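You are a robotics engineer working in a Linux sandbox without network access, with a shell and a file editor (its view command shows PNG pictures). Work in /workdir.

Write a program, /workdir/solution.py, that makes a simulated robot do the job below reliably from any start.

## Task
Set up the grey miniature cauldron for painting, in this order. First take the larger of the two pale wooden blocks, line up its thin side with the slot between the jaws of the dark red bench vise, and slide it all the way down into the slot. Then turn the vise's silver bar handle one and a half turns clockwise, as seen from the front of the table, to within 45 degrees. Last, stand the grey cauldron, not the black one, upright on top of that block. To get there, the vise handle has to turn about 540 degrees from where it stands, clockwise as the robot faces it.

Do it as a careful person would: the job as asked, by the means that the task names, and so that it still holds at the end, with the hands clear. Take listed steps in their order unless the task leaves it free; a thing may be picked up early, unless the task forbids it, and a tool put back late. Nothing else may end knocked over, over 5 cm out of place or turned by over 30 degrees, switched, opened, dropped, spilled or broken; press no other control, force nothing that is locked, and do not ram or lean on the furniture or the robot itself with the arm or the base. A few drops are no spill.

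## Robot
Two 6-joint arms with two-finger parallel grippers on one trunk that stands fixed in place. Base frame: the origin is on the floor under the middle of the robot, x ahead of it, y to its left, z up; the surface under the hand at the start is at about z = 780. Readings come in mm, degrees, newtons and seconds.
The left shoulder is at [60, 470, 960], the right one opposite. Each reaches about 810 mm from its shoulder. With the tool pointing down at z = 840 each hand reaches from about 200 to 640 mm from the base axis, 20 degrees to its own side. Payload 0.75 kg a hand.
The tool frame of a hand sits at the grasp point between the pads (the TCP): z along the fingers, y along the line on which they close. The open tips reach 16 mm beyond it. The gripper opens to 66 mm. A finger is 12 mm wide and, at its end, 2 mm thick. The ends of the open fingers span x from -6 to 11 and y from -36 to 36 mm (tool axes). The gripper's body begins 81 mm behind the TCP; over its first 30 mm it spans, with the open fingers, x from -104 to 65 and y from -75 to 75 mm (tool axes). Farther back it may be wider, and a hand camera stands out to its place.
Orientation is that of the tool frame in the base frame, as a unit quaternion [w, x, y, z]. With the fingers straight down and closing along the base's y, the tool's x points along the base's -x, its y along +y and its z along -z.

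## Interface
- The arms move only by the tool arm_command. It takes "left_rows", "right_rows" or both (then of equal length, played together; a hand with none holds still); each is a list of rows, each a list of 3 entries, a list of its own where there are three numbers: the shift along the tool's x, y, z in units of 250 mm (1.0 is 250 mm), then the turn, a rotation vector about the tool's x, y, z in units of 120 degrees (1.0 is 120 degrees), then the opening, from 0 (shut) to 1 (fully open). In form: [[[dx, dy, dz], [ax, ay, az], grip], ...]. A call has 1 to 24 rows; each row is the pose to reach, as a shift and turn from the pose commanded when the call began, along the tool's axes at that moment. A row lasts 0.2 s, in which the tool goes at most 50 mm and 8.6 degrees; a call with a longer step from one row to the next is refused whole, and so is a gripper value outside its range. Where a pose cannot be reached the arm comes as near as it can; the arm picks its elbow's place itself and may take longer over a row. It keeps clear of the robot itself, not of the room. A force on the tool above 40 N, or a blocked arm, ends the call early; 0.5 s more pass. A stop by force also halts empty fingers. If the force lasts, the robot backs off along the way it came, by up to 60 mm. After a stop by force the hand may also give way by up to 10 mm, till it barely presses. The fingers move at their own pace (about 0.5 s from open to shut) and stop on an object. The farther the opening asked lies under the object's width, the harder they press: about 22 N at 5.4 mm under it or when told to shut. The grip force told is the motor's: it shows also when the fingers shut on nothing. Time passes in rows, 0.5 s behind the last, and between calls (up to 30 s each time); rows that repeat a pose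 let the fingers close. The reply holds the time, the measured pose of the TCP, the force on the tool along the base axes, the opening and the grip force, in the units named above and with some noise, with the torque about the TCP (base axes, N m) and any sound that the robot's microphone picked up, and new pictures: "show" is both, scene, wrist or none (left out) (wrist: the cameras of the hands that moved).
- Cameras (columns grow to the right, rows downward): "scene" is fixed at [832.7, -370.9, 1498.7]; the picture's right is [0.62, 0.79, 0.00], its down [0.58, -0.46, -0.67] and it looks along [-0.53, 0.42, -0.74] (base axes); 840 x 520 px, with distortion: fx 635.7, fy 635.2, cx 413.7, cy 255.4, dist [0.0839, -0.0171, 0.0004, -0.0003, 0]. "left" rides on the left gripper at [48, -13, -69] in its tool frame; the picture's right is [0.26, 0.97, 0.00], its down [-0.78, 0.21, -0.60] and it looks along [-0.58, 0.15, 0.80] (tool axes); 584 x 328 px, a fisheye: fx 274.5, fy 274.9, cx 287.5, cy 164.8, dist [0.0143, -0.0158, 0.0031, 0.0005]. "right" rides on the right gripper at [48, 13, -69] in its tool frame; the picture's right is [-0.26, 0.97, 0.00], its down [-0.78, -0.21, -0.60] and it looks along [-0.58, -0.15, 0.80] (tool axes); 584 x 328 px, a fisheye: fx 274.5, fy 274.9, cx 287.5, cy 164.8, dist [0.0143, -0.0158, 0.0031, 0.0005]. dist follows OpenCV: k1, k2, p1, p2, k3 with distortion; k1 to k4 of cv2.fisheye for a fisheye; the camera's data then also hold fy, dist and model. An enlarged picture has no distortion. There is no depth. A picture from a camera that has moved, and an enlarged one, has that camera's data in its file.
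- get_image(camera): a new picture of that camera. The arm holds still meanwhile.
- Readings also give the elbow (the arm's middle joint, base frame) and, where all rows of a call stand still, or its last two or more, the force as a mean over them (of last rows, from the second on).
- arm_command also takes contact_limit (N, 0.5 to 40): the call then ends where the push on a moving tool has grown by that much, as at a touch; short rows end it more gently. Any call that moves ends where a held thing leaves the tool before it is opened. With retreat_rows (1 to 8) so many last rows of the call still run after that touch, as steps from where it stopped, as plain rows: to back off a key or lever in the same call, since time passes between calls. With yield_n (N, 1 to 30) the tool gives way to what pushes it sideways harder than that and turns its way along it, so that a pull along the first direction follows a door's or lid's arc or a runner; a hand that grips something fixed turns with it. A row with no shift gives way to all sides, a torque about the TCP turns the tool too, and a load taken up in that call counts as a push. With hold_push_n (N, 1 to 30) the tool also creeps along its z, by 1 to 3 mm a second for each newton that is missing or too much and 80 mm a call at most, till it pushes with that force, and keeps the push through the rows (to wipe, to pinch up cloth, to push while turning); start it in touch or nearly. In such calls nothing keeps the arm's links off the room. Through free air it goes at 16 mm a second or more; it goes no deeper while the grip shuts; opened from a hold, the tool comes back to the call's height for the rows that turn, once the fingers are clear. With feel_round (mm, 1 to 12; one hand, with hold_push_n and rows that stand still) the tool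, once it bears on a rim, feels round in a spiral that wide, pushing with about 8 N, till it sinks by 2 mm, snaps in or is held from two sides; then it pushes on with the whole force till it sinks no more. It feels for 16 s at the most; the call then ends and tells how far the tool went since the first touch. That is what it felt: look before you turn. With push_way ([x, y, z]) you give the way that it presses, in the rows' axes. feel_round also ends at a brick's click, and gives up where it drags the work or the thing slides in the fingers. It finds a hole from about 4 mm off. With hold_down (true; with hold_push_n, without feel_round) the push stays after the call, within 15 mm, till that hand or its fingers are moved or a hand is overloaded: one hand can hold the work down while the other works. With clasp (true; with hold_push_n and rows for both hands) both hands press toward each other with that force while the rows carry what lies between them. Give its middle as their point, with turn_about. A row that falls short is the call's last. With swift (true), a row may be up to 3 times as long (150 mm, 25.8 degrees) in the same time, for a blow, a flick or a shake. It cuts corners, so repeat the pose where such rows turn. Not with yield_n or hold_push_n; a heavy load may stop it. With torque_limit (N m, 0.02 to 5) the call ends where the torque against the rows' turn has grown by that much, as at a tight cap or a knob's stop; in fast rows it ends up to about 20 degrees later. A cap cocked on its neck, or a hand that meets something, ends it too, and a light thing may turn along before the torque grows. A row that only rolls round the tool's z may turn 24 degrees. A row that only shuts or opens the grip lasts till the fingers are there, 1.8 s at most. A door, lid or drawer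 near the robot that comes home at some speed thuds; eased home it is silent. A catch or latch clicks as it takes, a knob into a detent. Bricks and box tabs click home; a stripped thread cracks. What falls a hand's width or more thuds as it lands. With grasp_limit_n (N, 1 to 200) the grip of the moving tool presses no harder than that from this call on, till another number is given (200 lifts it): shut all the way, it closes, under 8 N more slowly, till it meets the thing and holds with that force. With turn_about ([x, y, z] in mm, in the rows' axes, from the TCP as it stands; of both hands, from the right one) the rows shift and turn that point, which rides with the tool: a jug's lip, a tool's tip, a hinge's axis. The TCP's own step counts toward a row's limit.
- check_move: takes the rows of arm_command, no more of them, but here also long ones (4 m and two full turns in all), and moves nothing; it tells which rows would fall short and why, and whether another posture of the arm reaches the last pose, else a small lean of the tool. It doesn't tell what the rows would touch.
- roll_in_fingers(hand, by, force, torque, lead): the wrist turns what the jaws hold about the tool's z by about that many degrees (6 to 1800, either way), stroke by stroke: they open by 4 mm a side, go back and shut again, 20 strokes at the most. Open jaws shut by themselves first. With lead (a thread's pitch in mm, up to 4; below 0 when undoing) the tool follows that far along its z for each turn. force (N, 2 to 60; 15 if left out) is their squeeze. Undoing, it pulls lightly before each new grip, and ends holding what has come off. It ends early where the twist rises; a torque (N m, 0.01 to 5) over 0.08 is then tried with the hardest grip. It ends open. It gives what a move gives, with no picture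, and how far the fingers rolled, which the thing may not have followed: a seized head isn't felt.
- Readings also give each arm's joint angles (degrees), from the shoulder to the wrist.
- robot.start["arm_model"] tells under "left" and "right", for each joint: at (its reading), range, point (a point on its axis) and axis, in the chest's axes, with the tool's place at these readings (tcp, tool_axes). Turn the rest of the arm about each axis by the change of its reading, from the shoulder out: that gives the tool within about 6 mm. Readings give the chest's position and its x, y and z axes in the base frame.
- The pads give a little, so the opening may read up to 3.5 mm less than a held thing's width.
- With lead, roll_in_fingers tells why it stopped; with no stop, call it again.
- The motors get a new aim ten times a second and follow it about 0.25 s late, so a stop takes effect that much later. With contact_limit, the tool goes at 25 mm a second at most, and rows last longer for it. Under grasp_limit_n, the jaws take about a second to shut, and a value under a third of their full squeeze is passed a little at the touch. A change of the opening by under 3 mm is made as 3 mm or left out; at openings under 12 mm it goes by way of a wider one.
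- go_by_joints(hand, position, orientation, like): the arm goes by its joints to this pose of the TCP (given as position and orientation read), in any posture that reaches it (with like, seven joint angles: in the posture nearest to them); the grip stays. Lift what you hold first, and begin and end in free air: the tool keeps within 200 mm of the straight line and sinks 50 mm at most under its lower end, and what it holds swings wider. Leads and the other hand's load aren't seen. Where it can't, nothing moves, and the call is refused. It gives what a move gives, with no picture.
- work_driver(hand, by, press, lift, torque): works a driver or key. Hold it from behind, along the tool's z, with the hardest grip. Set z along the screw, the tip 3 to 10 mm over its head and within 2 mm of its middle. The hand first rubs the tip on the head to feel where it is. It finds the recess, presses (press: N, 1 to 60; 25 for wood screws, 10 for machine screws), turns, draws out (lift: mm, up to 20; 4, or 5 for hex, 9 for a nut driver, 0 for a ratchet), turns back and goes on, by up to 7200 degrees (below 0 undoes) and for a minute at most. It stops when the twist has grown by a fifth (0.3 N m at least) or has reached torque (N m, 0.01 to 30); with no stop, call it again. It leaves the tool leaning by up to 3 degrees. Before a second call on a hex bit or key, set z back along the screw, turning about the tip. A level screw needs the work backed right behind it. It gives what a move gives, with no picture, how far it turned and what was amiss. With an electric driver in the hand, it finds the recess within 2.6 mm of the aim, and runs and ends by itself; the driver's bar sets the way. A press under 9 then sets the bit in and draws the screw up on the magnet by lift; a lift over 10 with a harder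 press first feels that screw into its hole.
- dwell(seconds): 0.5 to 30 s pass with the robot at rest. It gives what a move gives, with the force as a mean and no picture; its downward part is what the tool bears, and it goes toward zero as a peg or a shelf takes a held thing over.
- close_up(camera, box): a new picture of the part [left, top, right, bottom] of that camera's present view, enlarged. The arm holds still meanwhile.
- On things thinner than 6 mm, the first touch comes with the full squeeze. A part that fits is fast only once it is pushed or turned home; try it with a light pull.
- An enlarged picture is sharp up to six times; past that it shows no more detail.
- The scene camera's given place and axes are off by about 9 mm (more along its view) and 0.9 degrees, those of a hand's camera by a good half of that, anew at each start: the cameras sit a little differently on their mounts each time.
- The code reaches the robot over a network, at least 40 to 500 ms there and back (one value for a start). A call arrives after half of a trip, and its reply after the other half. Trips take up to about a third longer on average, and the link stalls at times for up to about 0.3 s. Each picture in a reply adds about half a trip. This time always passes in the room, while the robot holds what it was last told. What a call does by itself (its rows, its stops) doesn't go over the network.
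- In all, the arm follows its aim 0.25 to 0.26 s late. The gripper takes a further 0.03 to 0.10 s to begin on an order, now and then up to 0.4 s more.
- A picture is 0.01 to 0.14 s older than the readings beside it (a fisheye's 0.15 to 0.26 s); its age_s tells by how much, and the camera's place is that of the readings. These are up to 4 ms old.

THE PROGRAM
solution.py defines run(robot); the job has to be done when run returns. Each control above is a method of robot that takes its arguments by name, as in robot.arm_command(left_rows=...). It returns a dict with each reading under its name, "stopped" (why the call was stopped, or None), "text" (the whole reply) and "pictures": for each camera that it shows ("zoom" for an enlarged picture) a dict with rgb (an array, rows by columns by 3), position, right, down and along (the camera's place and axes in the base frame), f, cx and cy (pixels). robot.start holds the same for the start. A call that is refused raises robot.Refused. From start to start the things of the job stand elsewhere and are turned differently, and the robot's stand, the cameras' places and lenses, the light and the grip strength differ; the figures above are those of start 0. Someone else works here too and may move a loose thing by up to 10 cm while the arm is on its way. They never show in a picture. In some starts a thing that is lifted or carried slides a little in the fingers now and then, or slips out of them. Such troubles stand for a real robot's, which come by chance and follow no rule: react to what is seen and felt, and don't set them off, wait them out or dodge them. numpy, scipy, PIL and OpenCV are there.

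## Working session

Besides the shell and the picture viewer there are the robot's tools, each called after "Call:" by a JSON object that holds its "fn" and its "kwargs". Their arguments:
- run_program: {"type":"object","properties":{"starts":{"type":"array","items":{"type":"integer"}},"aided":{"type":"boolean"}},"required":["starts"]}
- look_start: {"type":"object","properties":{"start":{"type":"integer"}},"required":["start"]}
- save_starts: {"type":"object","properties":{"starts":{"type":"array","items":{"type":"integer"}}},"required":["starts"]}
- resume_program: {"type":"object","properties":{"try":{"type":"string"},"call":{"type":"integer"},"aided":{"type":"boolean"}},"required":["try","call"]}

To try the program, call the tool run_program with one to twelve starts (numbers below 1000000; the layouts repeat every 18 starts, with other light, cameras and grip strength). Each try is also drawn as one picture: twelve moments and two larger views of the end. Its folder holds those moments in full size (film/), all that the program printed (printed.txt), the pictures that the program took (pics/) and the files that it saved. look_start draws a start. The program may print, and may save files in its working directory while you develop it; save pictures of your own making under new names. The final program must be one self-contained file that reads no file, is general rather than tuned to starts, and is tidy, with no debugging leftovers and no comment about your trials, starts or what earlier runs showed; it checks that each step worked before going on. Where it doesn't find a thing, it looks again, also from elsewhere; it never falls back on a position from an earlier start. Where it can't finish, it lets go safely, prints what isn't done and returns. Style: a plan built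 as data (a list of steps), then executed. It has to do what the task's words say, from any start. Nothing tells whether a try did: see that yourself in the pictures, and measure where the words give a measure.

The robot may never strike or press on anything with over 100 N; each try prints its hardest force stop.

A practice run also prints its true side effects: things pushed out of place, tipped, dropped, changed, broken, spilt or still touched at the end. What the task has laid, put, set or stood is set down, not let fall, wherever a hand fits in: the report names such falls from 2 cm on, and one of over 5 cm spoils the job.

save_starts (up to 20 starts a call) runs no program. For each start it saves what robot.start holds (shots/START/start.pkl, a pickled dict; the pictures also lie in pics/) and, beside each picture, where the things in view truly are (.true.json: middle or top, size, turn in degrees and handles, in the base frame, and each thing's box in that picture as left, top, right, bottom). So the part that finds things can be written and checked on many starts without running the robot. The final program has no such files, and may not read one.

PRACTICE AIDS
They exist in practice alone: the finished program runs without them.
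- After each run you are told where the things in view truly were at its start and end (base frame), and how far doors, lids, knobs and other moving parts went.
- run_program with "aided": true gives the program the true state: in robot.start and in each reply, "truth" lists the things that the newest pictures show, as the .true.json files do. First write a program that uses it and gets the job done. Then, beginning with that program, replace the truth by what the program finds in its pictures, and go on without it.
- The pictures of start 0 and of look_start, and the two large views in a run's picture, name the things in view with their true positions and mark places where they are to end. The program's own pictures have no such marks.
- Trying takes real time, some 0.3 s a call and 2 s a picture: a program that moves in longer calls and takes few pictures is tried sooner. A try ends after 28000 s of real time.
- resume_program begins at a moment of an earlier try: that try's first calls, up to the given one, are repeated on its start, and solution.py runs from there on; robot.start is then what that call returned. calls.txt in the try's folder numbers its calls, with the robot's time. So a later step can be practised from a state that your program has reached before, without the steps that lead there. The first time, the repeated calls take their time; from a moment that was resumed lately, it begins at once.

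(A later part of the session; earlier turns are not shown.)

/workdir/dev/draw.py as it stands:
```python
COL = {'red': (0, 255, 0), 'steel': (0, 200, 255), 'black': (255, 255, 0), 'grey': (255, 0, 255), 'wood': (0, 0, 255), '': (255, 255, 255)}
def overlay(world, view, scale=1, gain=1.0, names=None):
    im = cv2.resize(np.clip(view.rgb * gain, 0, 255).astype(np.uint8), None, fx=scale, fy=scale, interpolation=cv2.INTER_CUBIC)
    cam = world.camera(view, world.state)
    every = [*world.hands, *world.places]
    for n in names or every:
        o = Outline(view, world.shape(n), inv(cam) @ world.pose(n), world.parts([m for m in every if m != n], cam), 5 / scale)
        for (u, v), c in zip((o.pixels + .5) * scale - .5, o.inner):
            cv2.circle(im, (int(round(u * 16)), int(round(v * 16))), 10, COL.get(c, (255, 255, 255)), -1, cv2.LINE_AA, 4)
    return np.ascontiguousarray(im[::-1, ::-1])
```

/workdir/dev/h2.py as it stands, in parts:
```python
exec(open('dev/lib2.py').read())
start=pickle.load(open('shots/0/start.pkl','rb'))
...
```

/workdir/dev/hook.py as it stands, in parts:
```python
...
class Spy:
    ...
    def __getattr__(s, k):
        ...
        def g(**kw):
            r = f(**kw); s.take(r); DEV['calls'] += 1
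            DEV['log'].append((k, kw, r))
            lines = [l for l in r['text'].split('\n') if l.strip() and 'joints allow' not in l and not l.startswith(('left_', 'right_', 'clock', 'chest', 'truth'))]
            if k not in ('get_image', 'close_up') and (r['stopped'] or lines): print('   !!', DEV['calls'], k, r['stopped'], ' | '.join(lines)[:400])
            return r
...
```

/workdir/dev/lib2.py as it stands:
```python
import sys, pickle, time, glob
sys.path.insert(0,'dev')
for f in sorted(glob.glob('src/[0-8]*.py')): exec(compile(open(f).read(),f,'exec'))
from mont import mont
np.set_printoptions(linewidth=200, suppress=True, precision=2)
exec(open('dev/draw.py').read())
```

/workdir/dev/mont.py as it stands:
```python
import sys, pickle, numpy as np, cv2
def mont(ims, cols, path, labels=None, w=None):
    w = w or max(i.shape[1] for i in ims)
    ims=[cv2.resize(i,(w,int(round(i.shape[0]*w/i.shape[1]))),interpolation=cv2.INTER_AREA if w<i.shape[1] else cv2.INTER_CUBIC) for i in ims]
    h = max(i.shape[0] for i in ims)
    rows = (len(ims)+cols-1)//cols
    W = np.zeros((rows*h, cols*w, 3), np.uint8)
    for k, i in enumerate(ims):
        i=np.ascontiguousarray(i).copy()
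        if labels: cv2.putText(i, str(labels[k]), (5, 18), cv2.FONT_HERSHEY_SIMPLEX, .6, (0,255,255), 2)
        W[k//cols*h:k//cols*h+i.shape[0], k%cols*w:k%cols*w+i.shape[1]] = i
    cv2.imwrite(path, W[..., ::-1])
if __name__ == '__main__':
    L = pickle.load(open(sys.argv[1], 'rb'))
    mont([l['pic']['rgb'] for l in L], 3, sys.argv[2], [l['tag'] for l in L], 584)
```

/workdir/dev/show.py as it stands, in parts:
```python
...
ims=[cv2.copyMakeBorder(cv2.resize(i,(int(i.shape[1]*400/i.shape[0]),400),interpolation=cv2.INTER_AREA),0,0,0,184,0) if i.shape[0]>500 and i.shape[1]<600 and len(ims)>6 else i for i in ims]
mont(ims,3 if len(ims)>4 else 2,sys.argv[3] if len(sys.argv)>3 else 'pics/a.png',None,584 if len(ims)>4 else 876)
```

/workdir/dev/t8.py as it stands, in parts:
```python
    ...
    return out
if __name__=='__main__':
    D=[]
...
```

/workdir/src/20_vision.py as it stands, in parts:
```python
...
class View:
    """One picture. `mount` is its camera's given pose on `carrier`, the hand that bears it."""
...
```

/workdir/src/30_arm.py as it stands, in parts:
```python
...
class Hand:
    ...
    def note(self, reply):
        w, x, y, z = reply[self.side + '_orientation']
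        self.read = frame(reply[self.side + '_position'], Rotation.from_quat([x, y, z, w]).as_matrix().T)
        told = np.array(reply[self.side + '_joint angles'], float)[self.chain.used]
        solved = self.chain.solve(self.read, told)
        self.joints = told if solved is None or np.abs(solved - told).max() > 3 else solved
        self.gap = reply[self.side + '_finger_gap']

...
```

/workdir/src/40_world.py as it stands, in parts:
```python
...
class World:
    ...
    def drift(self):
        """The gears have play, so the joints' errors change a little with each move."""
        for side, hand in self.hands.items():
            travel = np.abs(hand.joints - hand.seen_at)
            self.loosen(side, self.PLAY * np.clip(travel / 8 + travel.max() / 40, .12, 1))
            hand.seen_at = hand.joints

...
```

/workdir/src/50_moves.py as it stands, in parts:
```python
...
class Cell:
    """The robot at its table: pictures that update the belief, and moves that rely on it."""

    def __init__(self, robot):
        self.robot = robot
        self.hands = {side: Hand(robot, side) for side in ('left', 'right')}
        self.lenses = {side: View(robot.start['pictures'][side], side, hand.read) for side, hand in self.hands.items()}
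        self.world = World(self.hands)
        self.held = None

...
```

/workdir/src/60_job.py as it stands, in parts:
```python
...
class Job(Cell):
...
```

Call:
{"fn": "run_program", "kwargs": {"starts": [1,2,3,4,5,6,7,8,9,10,11,12], "aided": true}}

```text
start 1: the program ran to its end; ended at 6 s after 9 calls; force stops 0; side effects: none; picture: runs/010_start1/film.png
truly, at the start (base frame, mm): wooden block middle [410.0, 150.0, 800.0], turned -90.0 degrees; vise jaws top [631.0, 120.0, 810.0], turned -90.0 degrees; vise handle middle [531.0, 120.0, 824.0], turned to 0.0 degrees (shut -1440.0, open 3720.0); miniature cauldron middle [410.0, 30.0, 804.0], turned -90.0 degrees; grey cauldron bail middle [428.0, 30.0, 813.0], turned to -115.0 degrees (shut -115.0, open 115.0); vise jaw middle [605.0, 120.0, 824.0], slid to 0.0 (shut 31.0, open -12.0); wooden disc middle [538.0, 380.0, 785.0], turned -90.0 degrees; short dowel middle [606.0, 292.0, 784.0], turned -1.0 degrees; short dowel middle [600.0, 312.0, 784.0], turned 2.0 degrees; short dowel middle [612.0, 272.0, 784.0], turned -4.0 degrees; craft stick middle [555.0, 50.0, 781.0], turned -2.0 degrees; blank card tag middle [525.0, -65.0, 780.0], turned -87.0 degrees; craft stick middle [559.0, 34.0, 781.0], turned -1.0 degrees; craft stick middle [555.0, 18.0, 781.0], turned 1.0 degrees; craft stick middle [559.0, 2.0, 781.0], turned 2.0 degrees; rubber stamp middle [600.0, -50.0, 818.0], turned -85.0 degrees
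truly, at the end (base frame, mm): wooden block middle [410.0, 150.0, 800.0], turned -90.0 degrees; vise jaws top [631.0, 120.0, 810.0], turned -90.0 degrees; vise handle middle [531.0, 120.0, 824.0], turned to 0.0 degrees (shut -1440.0, open 3720.0); miniature cauldron middle [410.0, 30.0, 804.0], turned -90.0 degrees; grey cauldron bail middle [428.0, 30.0, 813.0], turned to -115.0 degrees (shut -115.0, open 115.0); craft stick middle [555.0, 50.0, 781.0], turned -2.0 degrees; right outlet switch middle [590.0, -335.0, 824.0], turned to 12.0 degrees (shut -12.0, open 12.0); craft stick middle [559.0, 34.0, 781.0], turned -1.0 degrees; craft stick middle [555.0, 18.0, 781.0], turned 1.0 degrees; vise jaw middle [605.0, 120.0, 824.0], slid to 0.0 (shut 31.0, open -12.0); craft stick middle [559.0, 2.0, 781.0], turned 2.0 degrees; blank card tag middle [525.0, -65.0, 780.0], turned -87.0 degrees; ink pad middle [595.0, -210.0, 788.0], turned -90.0 degrees; rubber stamp middle [600.0, -50.0, 818.0], turned -85.0 degrees; short dowel middle [612.0, 272.0, 784.0], turned -4.0 degrees; short dowel middle [606.0, 292.0, 784.0], turned -1.0 degrees
truly, parts that move: vise handle turns from -1440 (shut) to 3720 (open) degrees: 0 at the start, 0 to 0 on the way, 0 at the end; grey cauldron bail turns from -115 (shut) to 115 (open) degrees: -115 at the start, -115 to -115 on the way, -115 at the end; vise jaw slides from 31 (shut) to -12 (open) mm: 0 at the start, 0 to 0 on the way, 0 at the end; right outlet switch turns from -12 (shut) to 12 (open) degrees: 12 at the start, 12 to 12 on the way, 12 at the end
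  pic 1 left call 3 t 2.4
  pic 2 right call 4 t 2.4
  pic 3 left call 5 t 2.4
  pic 4 left call 8 t 5.2
  pic 5 left call 9 t 5.2
END 5.2 cpu 0.4

start 2: the program ran to its end; ended at 6 s after 9 calls; force stops 0; side effects: none; picture: runs/010_start2/film.png
truly, at the start (base frame, mm): wooden block middle [410.0, 150.0, 800.0], turned -90.0 degrees; vise jaws top [631.0, 120.0, 810.0], turned -90.0 degrees; vise handle middle [531.0, 120.0, 824.0], turned to 0.0 degrees (shut -1440.0, open 3720.0); miniature cauldron middle [410.0, 30.0, 804.0], turned -90.0 degrees; grey cauldron bail middle [428.0, 30.0, 813.0], turned to -115.0 degrees (shut -115.0, open 115.0); wooden disc middle [538.0, 380.0, 785.0], turned -90.0 degrees; vise jaw middle [605.0, 120.0, 824.0], slid to 0.0 (shut 31.0, open -12.0); short dowel middle [600.0, 312.0, 784.0], turned 2.0 degrees; short dowel middle [606.0, 292.0, 784.0], turned -1.0 degrees; short dowel middle [612.0, 272.0, 784.0], turned -4.0 degrees; craft stick middle [555.0, 50.0, 781.0], turned -2.0 degrees; craft stick middle [559.0, 34.0, 781.0], turned -1.0 degrees; blank card tag middle [525.0, -65.0, 780.0], turned -87.0 degrees; craft stick middle [555.0, 18.0, 781.0], turned 1.0 degrees; craft stick middle [559.0, 2.0, 781.0], turned 2.0 degrees; rubber stamp middle [600.0, -50.0, 818.0], turned -85.0 degrees
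truly, at the end (base frame, mm): wooden block middle [410.0, 150.0, 800.0], turned -90.0 degrees; vise jaws top [631.0, 120.0, 810.0], turned -90.0 degrees; vise handle middle [531.0, 120.0, 824.0], turned to 0.0 degrees (shut -1440.0, open 3720.0); miniature cauldron middle [410.0, 30.0, 804.0], turned -90.0 degrees; grey cauldron bail middle [428.0, 30.0, 813.0], turned to -115.0 degrees (shut -115.0, open 115.0); right outlet switch middle [590.0, -335.0, 824.0], turned to 12.0 degrees (shut -12.0, open 12.0); craft stick middle [555.0, 50.0, 781.0], turned -2.0 degrees; craft stick middle [559.0, 34.0, 781.0], turned -1.0 degrees; craft stick middle [555.0, 18.0, 781.0], turned 1.0 degrees; vise jaw middle [605.0, 120.0, 824.0], slid to 0.0 (shut 31.0, open -12.0); craft stick middle [559.0, 2.0, 781.0], turned 2.0 degrees; blank card tag middle [525.0, -65.0, 780.0], turned -87.0 degrees; ink pad middle [595.0, -210.0, 788.0], turned -90.0 degrees; rubber stamp middle [600.0, -50.0, 818.0], turned -85.0 degrees; short dowel middle [612.0, 272.0, 784.0], turned -4.0 degrees; short dowel middle [606.0, 292.0, 784.0], turned -1.0 degrees
truly, parts that move: vise handle turns from -1440 (shut) to 3720 (open) degrees: 0 at the start, 0 to 0 on the way, 0 at the end; grey cauldron bail turns from -115 (shut) to 115 (open) degrees: -115 at the start, -115 to -115 on the way, -115 at the end; vise jaw slides from 31 (shut) to -12 (open) mm: 0 at the start, 0 to 0 on the way, 0 at the end; right outlet switch turns from -12 (shut) to 12 (open) degrees: 12 at the start, 12 to 12 on the way, 12 at the end
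  pic 1 left call 3 t 2.4
  pic 2 right call 4 t 2.4
  pic 3 left call 5 t 2.4
  pic 4 left call 8 t 5.2
  pic 5 left call 9 t 5.2
END 5.2 cpu 0.4

start 3: the program ran to its end; ended at 9 s after 9 calls; force stops 0; side effects: none; picture: runs/010_start3/film.png
truly, at the start (base frame, mm): wooden block middle [410.0, -50.0, 800.0], turned -90.0 degrees; vise jaws top [631.0, -80.0, 810.0], turned -90.0 degrees; vise handle middle [531.0, -80.0, 824.0], turned to 0.0 degrees (shut -1440.0, open 3720.0); miniature cauldron middle [410.0, -170.0, 804.0], turned -90.0 degrees; grey cauldron bail middle [428.0, -170.0, 813.0], turned to -115.0 degrees (shut -115.0, open 115.0); wooden disc middle [538.0, 180.0, 785.0], turned -90.0 degrees; blank card tag middle [525.0, -265.0, 780.0], turned -87.0 degrees; craft stick middle [555.0, -182.0, 781.0], turned 1.0 degrees; craft stick middle [559.0, -198.0, 781.0], turned 2.0 degrees; craft stick middle [555.0, -150.0, 781.0], turned -2.0 degrees; craft stick middle [559.0, -166.0, 781.0], turned -1.0 degrees; rubber stamp middle [600.0, -250.0, 818.0], turned -85.0 degrees; short dowel middle [600.0, 112.0, 784.0], turned 2.0 degrees; short dowel middle [606.0, 92.0, 784.0], turned -1.0 degrees; short dowel middle [612.0, 72.0, 784.0], turned -4.0 degrees; vise jaw middle [605.0, -80.0, 824.0], slid to 0.0 (shut 31.0, open -12.0)
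truly, at the end (base frame, mm): wooden block middle [410.0, -50.0, 800.0], turned -90.0 degrees; vise jaws top [631.0, -80.0, 810.0], turned -90.0 degrees; vise handle middle [531.0, -80.0, 824.0], turned to 0.0 degrees (shut -1440.0, open 3720.0); miniature cauldron middle [410.0, -170.0, 804.0], turned -90.0 degrees; grey cauldron bail middle [428.0, -170.0, 813.0], turned to -115.0 degrees (shut -115.0, open 115.0); craft stick middle [555.0, -150.0, 781.0], turned -2.0 degrees; craft stick middle [559.0, -166.0, 781.0], turned -1.0 degrees; craft stick middle [555.0, -182.0, 781.0], turned 1.0 degrees; vise jaw middle [605.0, -80.0, 824.0], slid to 0.0 (shut 31.0, open -12.0); craft stick middle [559.0, -198.0, 781.0], turned 2.0 degrees; wooden disc middle [538.0, 180.0, 785.0], turned -90.0 degrees; blank card tag middle [525.0, -265.0, 780.0], turned -87.0 degrees; rubber stamp middle [600.0, -250.0, 818.0], turned -85.0 degrees; short dowel middle [612.0, 72.0, 784.0], turned -4.0 degrees; wooden cube middle [615.0, 515.0, 795.0], turned -105.0 degrees; short dowel middle [606.0, 92.0, 784.0], turned -1.0 degrees
truly, parts that move: vise handle turns from -1440 (shut) to 3720 (open) degrees: 0 at the start, 0 to 0 on the way, 0 at the end; grey cauldron bail turns from -115 (shut) to 115 (open) degrees: -115 at the start, -115 to -115 on the way, -115 at the end; vise jaw slides from 31 (shut) to -12 (open) mm: 0 at the start, 0 to 0 on the way, 0 at the end
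  pic 1 left call 3 t 2.6
  pic 2 right call 4 t 2.6
  pic 3 right call 5 t 2.6
  pic 4 right call 8 t 7.4
  pic 5 right call 9 t 7.4
END 7.4 cpu 0.4

start 4: the program ran to its end; ended at 7 s after 9 calls; force stops 0; side effects: none; picture: runs/010_start4/film.png
truly, at the start (base frame, mm): wooden block middle [410.0, -50.0, 800.0], turned -90.0 degrees; vise jaws top [631.0, -80.0, 810.0], turned -90.0 degrees; vise handle middle [531.0, -80.0, 824.0], turned to 0.0 degrees (shut -1440.0, open 3720.0); miniature cauldron middle [410.0, -170.0, 804.0], turned -90.0 degrees; grey cauldron bail middle [428.0, -170.0, 813.0], turned to -115.0 degrees (shut -115.0, open 115.0); blank card tag middle [525.0, -265.0, 780.0], turned -87.0 degrees; craft stick middle [555.0, -182.0, 781.0], turned 1.0 degrees; craft stick middle [555.0, -150.0, 781.0], turned -2.0 degrees; craft stick middle [559.0, -198.0, 781.0], turned 2.0 degrees; craft stick middle [559.0, -166.0, 781.0], turned -1.0 degrees; wooden disc middle [538.0, 180.0, 785.0], turned -90.0 degrees; vise jaw middle [605.0, -80.0, 824.0], slid to 0.0 (shut 31.0, open -12.0); rubber stamp middle [600.0, -250.0, 818.0], turned -85.0 degrees; short dowel middle [600.0, 112.0, 784.0], turned 2.0 degrees; short dowel middle [606.0, 92.0, 784.0], turned -1.0 degrees; short dowel middle [612.0, 72.0, 784.0], turned -4.0 degrees
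truly, at the end (base frame, mm): wooden block middle [410.0, -50.0, 800.0], turned -90.0 degrees; vise jaws top [631.0, -80.0, 810.0], turned -90.0 degrees; vise handle middle [531.0, -80.0, 824.0], turned to 0.0 degrees (shut -1440.0, open 3720.0); miniature cauldron middle [410.0, -170.0, 804.0], turned -90.0 degrees; grey cauldron bail middle [428.0, -170.0, 813.0], turned to -115.0 degrees (shut -115.0, open 115.0); craft stick middle [555.0, -150.0, 781.0], turned -2.0 degrees; craft stick middle [555.0, -182.0, 781.0], turned 1.0 degrees; craft stick middle [559.0, -166.0, 781.0], turned -1.0 degrees; craft stick middle [559.0, -198.0, 781.0], turned 2.0 degrees; blank card tag middle [525.0, -265.0, 780.0], turned -87.0 degrees; vise jaw middle [605.0, -80.0, 824.0], slid to 0.0 (shut 31.0, open -12.0); wooden disc middle [538.0, 180.0, 785.0], turned -90.0 degrees; rubber stamp middle [600.0, -250.0, 818.0], turned -85.0 degrees; short dowel middle [612.0, 72.0, 784.0], turned -4.0 degrees; short dowel middle [600.0, 112.0, 784.0], turned 2.0 degrees; wooden plaque middle [550.0, 595.0, 786.0], turned -86.0 degrees
truly, parts that move: vise handle turns from -1440 (shut) to 3720 (open) degrees: 0 at the start, 0 to 0 on the way, 0 at the end; grey cauldron bail turns from -115 (shut) to 115 (open) degrees: -115 at the start, -115 to -115 on the way, -115 at the end; vise jaw slides from 31 (shut) to -12 (open) mm: 0 at the start, 0 to 0 on the way, 0 at the end
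  pic 1 left call 3 t 2.3
  pic 2 right call 4 t 2.3
  pic 3 right call 5 t 2.3
  pic 4 right call 8 t 5.8
  pic 5 right call 9 t 5.8
END 5.8 cpu 0.5

start 5: the program ran to its end; ended at 6 s after 9 calls; force stops 0; side effects: none; picture: runs/010_start5/film.png
truly, at the start (base frame, mm): wooden block middle [410.0, 150.0, 800.0], turned -90.0 degrees; vise jaws top [631.0, 120.0, 810.0], turned -90.0 degrees; vise handle middle [531.0, 120.0, 824.0], turned to 0.0 degrees (shut -1440.0, open 3720.0); miniature cauldron middle [410.0, 30.0, 804.0], turned -90.0 degrees; grey cauldron bail middle [428.0, 30.0, 813.0], turned to -115.0 degrees (shut -115.0, open 115.0); blank card tag middle [525.0, -65.0, 780.0], turned -87.0 degrees; craft stick middle [559.0, 2.0, 781.0], turned 2.0 degrees; craft stick middle [555.0, 18.0, 781.0], turned 1.0 degrees; rubber stamp middle [600.0, -50.0, 818.0], turned -85.0 degrees; craft stick middle [559.0, 34.0, 781.0], turned -1.0 degrees; craft stick middle [555.0, 50.0, 781.0], turned -2.0 degrees; ink pad middle [595.0, -210.0, 788.0], turned -90.0 degrees; wooden disc middle [538.0, 380.0, 785.0], turned -90.0 degrees; vise jaw middle [605.0, 120.0, 824.0], slid to 0.0 (shut 31.0, open -12.0); short dowel middle [600.0, 312.0, 784.0], turned 2.0 degrees; short dowel middle [606.0, 292.0, 784.0], turned -1.0 degrees
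truly, at the end (base frame, mm): wooden block middle [410.0, 150.0, 800.0], turned -90.0 degrees; vise jaws top [631.0, 120.0, 810.0], turned -90.0 degrees; vise handle middle [531.0, 120.0, 824.0], turned to 0.0 degrees (shut -1440.0, open 3720.0); miniature cauldron middle [410.0, 30.0, 804.0], turned -90.0 degrees; grey cauldron bail middle [428.0, 30.0, 813.0], turned to -115.0 degrees (shut -115.0, open 115.0); right outlet switch middle [590.0, -335.0, 824.0], turned to 12.0 degrees (shut -12.0, open 12.0); craft stick middle [555.0, 50.0, 781.0], turned -2.0 degrees; craft stick middle [559.0, 34.0, 781.0], turned -1.0 degrees; craft stick middle [555.0, 18.0, 781.0], turned 1.0 degrees; vise jaw middle [605.0, 120.0, 824.0], slid to 0.0 (shut 31.0, open -12.0); craft stick middle [559.0, 2.0, 781.0], turned 2.0 degrees; blank card tag middle [525.0, -65.0, 780.0], turned -87.0 degrees; ink pad middle [595.0, -210.0, 788.0], turned -90.0 degrees; rubber stamp middle [600.0, -50.0, 818.0], turned -85.0 degrees; short dowel middle [612.0, 272.0, 784.0], turned -4.0 degrees; short dowel middle [606.0, 292.0, 784.0], turned -1.0 degrees
truly, parts that move: vise handle turns from -1440 (shut) to 3720 (open) degrees: 0 at the start, 0 to 0 on the way, 0 at the end; grey cauldron bail turns from -115 (shut) to 115 (open) degrees: -115 at the start, -115 to -115 on the way, -115 at the end; vise jaw slides from 31 (shut) to -12 (open) mm: 0 at the start, 0 to 0 on the way, 0 at the end; right outlet switch turns from -12 (shut) to 12 (open) degrees: 12 at the start, 12 to 12 on the way, 12 at the end
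  pic 1 left call 3 t 2.5
  pic 2 right call 4 t 2.5
  pic 3 left call 5 t 2.5
  pic 4 left call 8 t 5.8
  pic 5 left call 9 t 5.8
END 5.8 cpu 0.5

start 6: the program ran to its end; ended at 5 s after 9 calls; force stops 0; side effects: none; picture: runs/010_start6/film.png
truly, at the start (base frame, mm): wooden block middle [410.0, 150.0, 800.0], turned -90.0 degrees; vise jaws top [631.0, 120.0, 810.0], turned -90.0 degrees; vise handle middle [531.0, 120.0, 824.0], turned to 0.0 degrees (shut -1440.0, open 3720.0); miniature cauldron middle [410.0, 30.0, 804.0], turned -90.0 degrees; grey cauldron bail middle [428.0, 30.0, 813.0], turned to -115.0 degrees (shut -115.0, open 115.0); blank card tag middle [525.0, -65.0, 780.0], turned -87.0 degrees; craft stick middle [559.0, 2.0, 781.0], turned 2.0 degrees; craft stick middle [555.0, 18.0, 781.0], turned 1.0 degrees; rubber stamp middle [600.0, -50.0, 818.0], turned -85.0 degrees; craft stick middle [559.0, 34.0, 781.0], turned -1.0 degrees; craft stick middle [555.0, 50.0, 781.0], turned -2.0 degrees; vise jaw middle [605.0, 120.0, 824.0], slid to 0.0 (shut 31.0, open -12.0); ink pad middle [595.0, -210.0, 788.0], turned -90.0 degrees; wooden disc middle [538.0, 380.0, 785.0], turned -90.0 degrees; short dowel middle [606.0, 292.0, 784.0], turned -1.0 degrees; short dowel middle [600.0, 312.0, 784.0], turned 2.0 degrees
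truly, at the end (base frame, mm): wooden block middle [410.0, 150.0, 800.0], turned -90.0 degrees; vise jaws top [631.0, 120.0, 810.0], turned -90.0 degrees; vise handle middle [531.0, 120.0, 824.0], turned to 0.0 degrees (shut -1440.0, open 3720.0); miniature cauldron middle [410.0, 30.0, 804.0], turned -90.0 degrees; grey cauldron bail middle [428.0, 30.0, 813.0], turned to -115.0 degrees (shut -115.0, open 115.0); right outlet switch middle [590.0, -335.0, 824.0], turned to 12.0 degrees (shut -12.0, open 12.0); craft stick middle [555.0, 50.0, 781.0], turned -2.0 degrees; craft stick middle [559.0, 34.0, 781.0], turned -1.0 degrees; craft stick middle [555.0, 18.0, 781.0], turned 1.0 degrees; vise jaw middle [605.0, 120.0, 824.0], slid to 0.0 (shut 31.0, open -12.0); craft stick middle [559.0, 2.0, 781.0], turned 2.0 degrees; blank card tag middle [525.0, -65.0, 780.0], turned -87.0 degrees; ink pad middle [595.0, -210.0, 788.0], turned -90.0 degrees; rubber stamp middle [600.0, -50.0, 818.0], turned -85.0 degrees; short dowel middle [612.0, 272.0, 784.0], turned -4.0 degrees; short dowel middle [606.0, 292.0, 784.0], turned -1.0 degrees
truly, parts that move: vise handle turns from -1440 (shut) to 3720 (open) degrees: 0 at the start, 0 to 0 on the way, 0 at the end; grey cauldron bail turns from -115 (shut) to 115 (open) degrees: -115 at the start, -115 to -115 on the way, -115 at the end; vise jaw slides from 31 (shut) to -12 (open) mm: 0 at the start, 0 to 0 on the way, 0 at the end; right outlet switch turns from -12 (shut) to 12 (open) degrees: 12 at the start, 12 to 12 on the way, 12 at the end
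  pic 1 left call 3 t 2.2
  pic 2 right call 4 t 2.2
  pic 3 left call 5 t 2.2
  pic 4 left call 8 t 4.8
  pic 5 left call 9 t 4.8
END 4.8 cpu 0.5

start 7: the program ran to its end; ended at 9 s after 9 calls; force stops 0; side effects: none; picture: runs/010_start7/film.png
truly, at the start (base frame, mm): wooden block middle [410.0, -50.0, 800.0], turned -90.0 degrees; vise jaws top [631.0, -80.0, 810.0], turned -90.0 degrees; vise handle middle [531.0, -80.0, 824.0], turned to 0.0 degrees (shut -1440.0, open 3720.0); miniature cauldron middle [410.0, -170.0, 804.0], turned -90.0 degrees; grey cauldron bail middle [428.0, -170.0, 813.0], turned to -115.0 degrees (shut -115.0, open 115.0); wooden disc middle [538.0, 180.0, 785.0], turned -90.0 degrees; vise jaw middle [605.0, -80.0, 824.0], slid to 0.0 (shut 31.0, open -12.0); short dowel middle [600.0, 112.0, 784.0], turned 2.0 degrees; short dowel middle [606.0, 92.0, 784.0], turned -1.0 degrees; short dowel middle [612.0, 72.0, 784.0], turned -4.0 degrees; craft stick middle [555.0, -150.0, 781.0], turned -2.0 degrees; craft stick middle [559.0, -166.0, 781.0], turned -1.0 degrees; craft stick middle [555.0, -182.0, 781.0], turned 1.0 degrees; craft stick middle [559.0, -198.0, 781.0], turned 2.0 degrees; blank card tag middle [525.0, -265.0, 780.0], turned -87.0 degrees; rubber stamp middle [600.0, -250.0, 818.0], turned -85.0 degrees
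truly, at the end (base frame, mm): wooden block middle [410.0, -50.0, 800.0], turned -90.0 degrees; vise jaws top [631.0, -80.0, 810.0], turned -90.0 degrees; vise handle middle [531.0, -80.0, 824.0], turned to 0.0 degrees (shut -1440.0, open 3720.0); miniature cauldron middle [410.0, -170.0, 804.0], turned -90.0 degrees; grey cauldron bail middle [428.0, -170.0, 813.0], turned to -115.0 degrees (shut -115.0, open 115.0); craft stick middle [555.0, -150.0, 781.0], turned -2.0 degrees; craft stick middle [559.0, -166.0, 781.0], turned -1.0 degrees; craft stick middle [555.0, -182.0, 781.0], turned 1.0 degrees; vise jaw middle [605.0, -80.0, 824.0], slid to 0.0 (shut 31.0, open -12.0); craft stick middle [559.0, -198.0, 781.0], turned 2.0 degrees; blank card tag middle [525.0, -265.0, 780.0], turned -87.0 degrees; wooden disc middle [538.0, 180.0, 785.0], turned -90.0 degrees; rubber stamp middle [600.0, -250.0, 818.0], turned -85.0 degrees; wooden cube middle [615.0, 515.0, 795.0], turned -105.0 degrees; short dowel middle [612.0, 72.0, 784.0], turned -4.0 degrees; short dowel middle [606.0, 92.0, 784.0], turned -1.0 degrees
truly, parts that move: vise handle turns from -1440 (shut) to 3720 (open) degrees: 0 at the start, 0 to 0 on the way, 0 at the end; grey cauldron bail turns from -115 (shut) to 115 (open) degrees: -115 at the start, -115 to -115 on the way, -115 at the end; vise jaw slides from 31 (shut) to -12 (open) mm: 0 at the start, 0 to 0 on the way, 0 at the end
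  pic 1 left call 3 t 3.4
  pic 2 right call 4 t 3.4
  pic 3 right call 5 t 3.4
  pic 4 right call 8 t 8.0
  pic 5 right call 9 t 8.0
END 8.0 cpu 0.4

start 8: the program ran to its end; ended at 7 s after 9 calls; force stops 0; side effects: none; picture: runs/010_start8/film.png
truly, at the start (base frame, mm): wooden block middle [410.0, 150.0, 800.0], turned -90.0 degrees; vise jaws top [631.0, 120.0, 810.0], turned -90.0 degrees; vise handle middle [531.0, 120.0, 824.0], turned to 0.0 degrees (shut -1440.0, open 3720.0); miniature cauldron middle [410.0, 30.0, 804.0], turned -90.0 degrees; grey cauldron bail middle [428.0, 30.0, 813.0], turned to -115.0 degrees (shut -115.0, open 115.0); blank card tag middle [525.0, -65.0, 780.0], turned -87.0 degrees; wooden disc middle [538.0, 380.0, 785.0], turned -90.0 degrees; craft stick middle [555.0, 18.0, 781.0], turned 1.0 degrees; craft stick middle [559.0, 2.0, 781.0], turned 2.0 degrees; craft stick middle [559.0, 34.0, 781.0], turned -1.0 degrees; short dowel middle [600.0, 312.0, 784.0], turned 2.0 degrees; craft stick middle [555.0, 50.0, 781.0], turned -2.0 degrees; short dowel middle [606.0, 292.0, 784.0], turned -1.0 degrees; vise jaw middle [605.0, 120.0, 824.0], slid to 0.0 (shut 31.0, open -12.0); rubber stamp middle [600.0, -50.0, 818.0], turned -85.0 degrees; short dowel middle [612.0, 272.0, 784.0], turned -4.0 degrees
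truly, at the end (base frame, mm): wooden block middle [410.0, 150.0, 800.0], turned -90.0 degrees; vise jaws top [631.0, 120.0, 810.0], turned -90.0 degrees; vise handle middle [531.0, 120.0, 824.0], turned to 0.0 degrees (shut -1440.0, open 3720.0); miniature cauldron middle [410.0, 30.0, 804.0], turned -90.0 degrees; grey cauldron bail middle [428.0, 30.0, 813.0], turned to -115.0 degrees (shut -115.0, open 115.0); right outlet switch middle [590.0, -335.0, 824.0], turned to 12.0 degrees (shut -12.0, open 12.0); craft stick middle [555.0, 50.0, 781.0], turned -2.0 degrees; craft stick middle [559.0, 34.0, 781.0], turned -1.0 degrees; craft stick middle [555.0, 18.0, 781.0], turned 1.0 degrees; vise jaw middle [605.0, 120.0, 824.0], slid to 0.0 (shut 31.0, open -12.0); craft stick middle [559.0, 2.0, 781.0], turned 2.0 degrees; blank card tag middle [525.0, -65.0, 780.0], turned -87.0 degrees; ink pad middle [595.0, -210.0, 788.0], turned -90.0 degrees; rubber stamp middle [600.0, -50.0, 818.0], turned -85.0 degrees; short dowel middle [612.0, 272.0, 784.0], turned -4.0 degrees; short dowel middle [606.0, 292.0, 784.0], turned -1.0 degrees
truly, parts that move: vise handle turns from -1440 (shut) to 3720 (open) degrees: 0 at the start, 0 to 0 on the way, 0 at the end; grey cauldron bail turns from -115 (shut) to 115 (open) degrees: -115 at the start, -115 to -115 on the way, -115 at the end; vise jaw slides from 31 (shut) to -12 (open) mm: 0 at the start, 0 to 0 on the way, 0 at the end; right outlet switch turns from -12 (shut) to 12 (open) degrees: 12 at the start, 12 to 12 on the way, 12 at the end
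  pic 1 left call 3 t 2.6
  pic 2 right call 4 t 2.6
  pic 3 left call 5 t 2.6
  pic 4 left call 8 t 6.3
  pic 5 left call 9 t 6.3
END 6.3 cpu 0.5

start 9: the program ran to its end; ended at 8 s after 9 calls; force stops 0; side effects: none; picture: runs/010_start9/film.png
truly, at the start (base frame, mm): wooden block middle [410.0, -50.0, 800.0], turned -90.0 degrees; vise jaws top [631.0, -80.0, 810.0], turned -90.0 degrees; vise handle middle [531.0, -80.0, 824.0], turned to 0.0 degrees (shut -1440.0, open 3720.0); miniature cauldron middle [410.0, -170.0, 804.0], turned -90.0 degrees; grey cauldron bail middle [428.0, -170.0, 813.0], turned to -115.0 degrees (shut -115.0, open 115.0); wooden disc middle [538.0, 180.0, 785.0], turned -90.0 degrees; blank card tag middle [525.0, -265.0, 780.0], turned -87.0 degrees; vise jaw middle [605.0, -80.0, 824.0], slid to 0.0 (shut 31.0, open -12.0); craft stick middle [555.0, -182.0, 781.0], turned 1.0 degrees; craft stick middle [559.0, -198.0, 781.0], turned 2.0 degrees; craft stick middle [555.0, -150.0, 781.0], turned -2.0 degrees; craft stick middle [559.0, -166.0, 781.0], turned -1.0 degrees; short dowel middle [600.0, 112.0, 784.0], turned 2.0 degrees; short dowel middle [606.0, 92.0, 784.0], turned -1.0 degrees; short dowel middle [612.0, 72.0, 784.0], turned -4.0 degrees; rubber stamp middle [600.0, -250.0, 818.0], turned -85.0 degrees
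truly, at the end (base frame, mm): wooden block middle [410.0, -50.0, 800.0], turned -90.0 degrees; vise jaws top [631.0, -80.0, 810.0], turned -90.0 degrees; vise handle middle [531.0, -80.0, 824.0], turned to 0.0 degrees (shut -1440.0, open 3720.0); miniature cauldron middle [410.0, -170.0, 804.0], turned -90.0 degrees; grey cauldron bail middle [428.0, -170.0, 813.0], turned to -115.0 degrees (shut -115.0, open 115.0); craft stick middle [555.0, -150.0, 781.0], turned -2.0 degrees; craft stick middle [559.0, -166.0, 781.0], turned -1.0 degrees; craft stick middle [555.0, -182.0, 781.0], turned 1.0 degrees; craft stick middle [559.0, -198.0, 781.0], turned 2.0 degrees; vise jaw middle [605.0, -80.0, 824.0], slid to 0.0 (shut 31.0, open -12.0); blank card tag middle [525.0, -265.0, 780.0], turned -87.0 degrees; wooden disc middle [538.0, 180.0, 785.0], turned -90.0 degrees; rubber stamp middle [600.0, -250.0, 818.0], turned -85.0 degrees; wooden cube middle [615.0, 515.0, 795.0], turned -105.0 degrees; short dowel middle [612.0, 72.0, 784.0], turned -4.0 degrees; wooden plaque middle [550.0, 595.0, 786.0], turned -86.0 degrees
truly, parts that move: vise handle turns from -1440 (shut) to 3720 (open) degrees: 0 at the start, 0 to 0 on the way, 0 at the end; grey cauldron bail turns from -115 (shut) to 115 (open) degrees: -115 at the start, -115 to -115 on the way, -115 at the end; vise jaw slides from 31 (shut) to -12 (open) mm: 0 at the start, 0 to 0 on the way, 0 at the end
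  pic 1 left call 3 t 3.0
  pic 2 right call 4 t 3.0
  pic 3 right call 5 t 3.0
  pic 4 right call 8 t 6.9
  pic 5 right call 9 t 6.9
END 6.9 cpu 0.5

start 10: the program ran to its end; ended at 8 s after 9 calls; force stops 0; side effects: none; picture: runs/010_start10/film.png
truly, at the start (base frame, mm): wooden block middle [410.0, 150.0, 800.0], turned -90.0 degrees; vise handle middle [531.0, 120.0, 824.0], turned to 0.0 degrees (shut -1440.0, open 3720.0); miniature cauldron middle [410.0, 30.0, 804.0], turned -90.0 degrees; grey cauldron bail middle [428.0, 30.0, 813.0], turned to -115.0 degrees (shut -115.0, open 115.0); blank card tag middle [525.0, -65.0, 780.0], turned -87.0 degrees; craft stick middle [559.0, 2.0, 781.0], turned 2.0 degrees; craft stick middle [555.0, 18.0, 781.0], turned 1.0 degrees; craft stick middle [559.0, 34.0, 781.0], turned -1.0 degrees; craft stick middle [555.0, 50.0, 781.0], turned -2.0 degrees; rubber stamp middle [600.0, -50.0, 818.0], turned -85.0 degrees; wooden disc middle [538.0, 380.0, 785.0], turned -90.0 degrees; short dowel middle [600.0, 312.0, 784.0], turned 2.0 degrees; ink pad middle [595.0, -210.0, 788.0], turned -90.0 degrees; short dowel middle [606.0, 292.0, 784.0], turned -1.0 degrees; vise jaw middle [605.0, 120.0, 824.0], slid to 0.0 (shut 31.0, open -12.0); short dowel middle [612.0, 272.0, 784.0], turned -4.0 degrees
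truly, at the end (base frame, mm): wooden block middle [410.0, 150.0, 800.0], turned -90.0 degrees; vise jaws top [631.0, 120.0, 810.0], turned -90.0 degrees; vise handle middle [531.0, 120.0, 824.0], turned to 0.0 degrees (shut -1440.0, open 3720.0); miniature cauldron middle [410.0, 30.0, 804.0], turned -90.0 degrees; grey cauldron bail middle [428.0, 30.0, 813.0], turned to -115.0 degrees (shut -115.0, open 115.0); right outlet switch middle [590.0, -335.0, 824.0], turned to 12.0 degrees (shut -12.0, open 12.0); craft stick middle [555.0, 50.0, 781.0], turned -2.0 degrees; craft stick middle [559.0, 34.0, 781.0], turned -1.0 degrees; craft stick middle [555.0, 18.0, 781.0], turned 1.0 degrees; craft stick middle [559.0, 2.0, 781.0], turned 2.0 degrees; blank card tag middle [525.0, -65.0, 780.0], turned -87.0 degrees; vise jaw middle [605.0, 120.0, 824.0], slid to 0.0 (shut 31.0, open -12.0); ink pad middle [595.0, -210.0, 788.0], turned -90.0 degrees; rubber stamp middle [600.0, -50.0, 818.0], turned -85.0 degrees; short dowel middle [612.0, 272.0, 784.0], turned -4.0 degrees; short dowel middle [606.0, 292.0, 784.0], turned -1.0 degrees
truly, parts that move: vise handle turns from -1440 (shut) to 3720 (open) degrees: 0 at the start, 0 to 0 on the way, 0 at the end; grey cauldron bail turns from -115 (shut) to 115 (open) degrees: -115 at the start, -115 to -115 on the way, -115 at the end; vise jaw slides from 31 (shut) to -12 (open) mm: 0 at the start, 0 to 0 on the way, 0 at the end; right outlet switch turns from -12 (shut) to 12 (open) degrees: 12 at the start, 12 to 12 on the way, 12 at the end
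  pic 1 left call 3 t 2.8
  pic 2 right call 4 t 2.8
  pic 3 left call 5 t 2.8
  pic 4 left call 8 t 6.7
  pic 5 left call 9 t 6.7
END 6.7 cpu 0.5

start 11: the program ran to its end; ended at 5 s after 9 calls; force stops 0; side effects: none; picture: runs/010_start11/film.png
truly, at the start (base frame, mm): wooden block middle [410.0, -50.0, 800.0], turned -90.0 degrees; vise jaws top [631.0, -80.0, 810.0], turned -90.0 degrees; vise handle middle [531.0, -80.0, 824.0], turned to 0.0 degrees (shut -1440.0, open 3720.0); miniature cauldron middle [410.0, -170.0, 804.0], turned -90.0 degrees; grey cauldron bail middle [428.0, -170.0, 813.0], turned to -115.0 degrees (shut -115.0, open 115.0); wooden disc middle [538.0, 180.0, 785.0], turned -90.0 degrees; vise jaw middle [605.0, -80.0, 824.0], slid to 0.0 (shut 31.0, open -12.0); short dowel middle [600.0, 112.0, 784.0], turned 2.0 degrees; short dowel middle [606.0, 92.0, 784.0], turned -1.0 degrees; short dowel middle [612.0, 72.0, 784.0], turned -4.0 degrees; craft stick middle [555.0, -150.0, 781.0], turned -2.0 degrees; craft stick middle [559.0, -166.0, 781.0], turned -1.0 degrees; craft stick middle [555.0, -182.0, 781.0], turned 1.0 degrees; craft stick middle [559.0, -198.0, 781.0], turned 2.0 degrees; blank card tag middle [525.0, -265.0, 780.0], turned -87.0 degrees; rubber stamp middle [600.0, -250.0, 818.0], turned -85.0 degrees
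truly, at the end (base frame, mm): wooden block middle [410.0, -50.0, 800.0], turned -90.0 degrees; vise jaws top [631.0, -80.0, 810.0], turned -90.0 degrees; vise handle middle [531.0, -80.0, 824.0], turned to 0.0 degrees (shut -1440.0, open 3720.0); miniature cauldron middle [410.0, -170.0, 804.0], turned -90.0 degrees; grey cauldron bail middle [428.0, -170.0, 813.0], turned to -115.0 degrees (shut -115.0, open 115.0); craft stick middle [555.0, -150.0, 781.0], turned -2.0 degrees; craft stick middle [559.0, -166.0, 781.0], turned -1.0 degrees; craft stick middle [555.0, -182.0, 781.0], turned 1.0 degrees; craft stick middle [559.0, -198.0, 781.0], turned 2.0 degrees; vise jaw middle [605.0, -80.0, 824.0], slid to 0.0 (shut 31.0, open -12.0); blank card tag middle [525.0, -265.0, 780.0], turned -87.0 degrees; wooden disc middle [538.0, 180.0, 785.0], turned -90.0 degrees; rubber stamp middle [600.0, -250.0, 818.0], turned -85.0 degrees; wooden cube middle [615.0, 515.0, 795.0], turned -105.0 degrees; short dowel middle [612.0, 72.0, 784.0], turned -4.0 degrees; short dowel middle [600.0, 112.0, 784.0], turned 2.0 degrees
truly, parts that move: vise handle turns from -1440 (shut) to 3720 (open) degrees: 0 at the start, 0 to 0 on the way, 0 at the end; grey cauldron bail turns from -115 (shut) to 115 (open) degrees: -115 at the start, -115 to -115 on the way, -115 at the end; vise jaw slides from 31 (shut) to -12 (open) mm: 0 at the start, 0 to 0 on the way, 0 at the end
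  pic 1 left call 3 t 2.4
  pic 2 right call 4 t 2.4
  pic 3 right call 5 t 2.4
  pic 4 right call 8 t 4.9
  pic 5 right call 9 t 4.9
END 4.9 cpu 0.4

start 12: the program ran to its end; ended at 7 s after 9 calls; force stops 0; side effects: none; picture: runs/010_start12/film.png
truly, at the start (base frame, mm): wooden block middle [410.0, -50.0, 800.0], turned -90.0 degrees; vise jaws top [631.0, -80.0, 810.0], turned -90.0 degrees; vise handle middle [531.0, -80.0, 824.0], turned to 0.0 degrees (shut -1440.0, open 3720.0); miniature cauldron middle [410.0, -170.0, 804.0], turned -90.0 degrees; grey cauldron bail middle [428.0, -170.0, 813.0], turned to -115.0 degrees (shut -115.0, open 115.0); blank card tag middle [525.0, -265.0, 780.0], turned -87.0 degrees; craft stick middle [555.0, -182.0, 781.0], turned 1.0 degrees; craft stick middle [559.0, -198.0, 781.0], turned 2.0 degrees; craft stick middle [559.0, -166.0, 781.0], turned -1.0 degrees; craft stick middle [555.0, -150.0, 781.0], turned -2.0 degrees; rubber stamp middle [600.0, -250.0, 818.0], turned -85.0 degrees; vise jaw middle [605.0, -80.0, 824.0], slid to 0.0 (shut 31.0, open -12.0); wooden disc middle [538.0, 180.0, 785.0], turned -90.0 degrees; ink pad middle [595.0, -410.0, 788.0], turned -90.0 degrees; short dowel middle [600.0, 112.0, 784.0], turned 2.0 degrees; short dowel middle [606.0, 92.0, 784.0], turned -1.0 degrees
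truly, at the end (base frame, mm): wooden block middle [410.0, -50.0, 800.0], turned -90.0 degrees; vise jaws top [631.0, -80.0, 810.0], turned -90.0 degrees; vise handle middle [531.0, -80.0, 824.0], turned to 0.0 degrees (shut -1440.0, open 3720.0); miniature cauldron middle [410.0, -170.0, 804.0], turned -90.0 degrees; grey cauldron bail middle [428.0, -170.0, 813.0], turned to -115.0 degrees (shut -115.0, open 115.0); craft stick middle [555.0, -150.0, 781.0], turned -2.0 degrees; craft stick middle [559.0, -166.0, 781.0], turned -1.0 degrees; craft stick middle [555.0, -182.0, 781.0], turned 1.0 degrees; craft stick middle [559.0, -198.0, 781.0], turned 2.0 degrees; vise jaw middle [605.0, -80.0, 824.0], slid to 0.0 (shut 31.0, open -12.0); blank card tag middle [525.0, -265.0, 780.0], turned -87.0 degrees; wooden disc middle [538.0, 180.0, 785.0], turned -90.0 degrees; rubber stamp middle [600.0, -250.0, 818.0], turned -85.0 degrees; short dowel middle [612.0, 72.0, 784.0], turned -4.0 degrees; wooden plaque middle [550.0, 595.0, 786.0], turned -86.0 degrees; short dowel middle [600.0, 112.0, 784.0], turned 2.0 degrees
truly, parts that move: vise handle turns from -1440 (shut) to 3720 (open) degrees: 0 at the start, 0 to 0 on the way, 0 at the end; grey cauldron bail turns from -115 (shut) to 115 (open) degrees: -115 at the start, -115 to -115 on the way, -115 at the end; vise jaw slides from 31 (shut) to -12 (open) mm: 0 at the start, 0 to 0 on the way, 0 at the end
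  pic 1 left call 3 t 2.5
  pic 2 right call 4 t 2.5
  pic 3 right call 5 t 2.5
  pic 4 right call 8 t 5.9
  pic 5 right call 9 t 5.9
END 5.9 cpu 0.4
```

```bash
cd /workdir && cat > dev/s1.py <<'EOF'
exec(open('dev/lib2.py').read())
class Fake:
    Refused=Exception
    def __init__(s,start): s.start=start
def load(run):
    start,log=pickle.load(open(f'runs/{run}/log.pkl','rb')); return start,log
def replay(run,upto):
    start,log=load(run); job=Job(Fake(start)); views=[]
    for k,kw,r in log:
        if k in('get_image','close_up'):
            h=job.hands[kw['camera']]
            views.append(View(r['pictures']['zoom' if k=='close_up' else h.side],h.side,h.read))
            if len(views)==upto: break
        else: job.hands[kw.get('hand') or ('left' if 'left_rows' in kw else 'right')].note(r)
    job.world.drift()
    return job,views
RUNS=['010_start%d'%i for i in range(1,13)]
VY={r:(120 if int(r.split('start')[1])%18 in (1,2,5,6,8,10,13,15,17) else -80) for r in RUNS+['009_start0','008_start0']}
if __name__=='__main__':
    ims=[]
    for r in RUNS:
        job,v=replay(r,2); ims.append(v[0 if VY[r]>0 else 1].rgb.astype(np.uint8)[::-1,::-1])
    mont(ims,3,'pics/a.png',RUNS,584)
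EOF
python3 dev/s1.py
```

```text
(no output)
```

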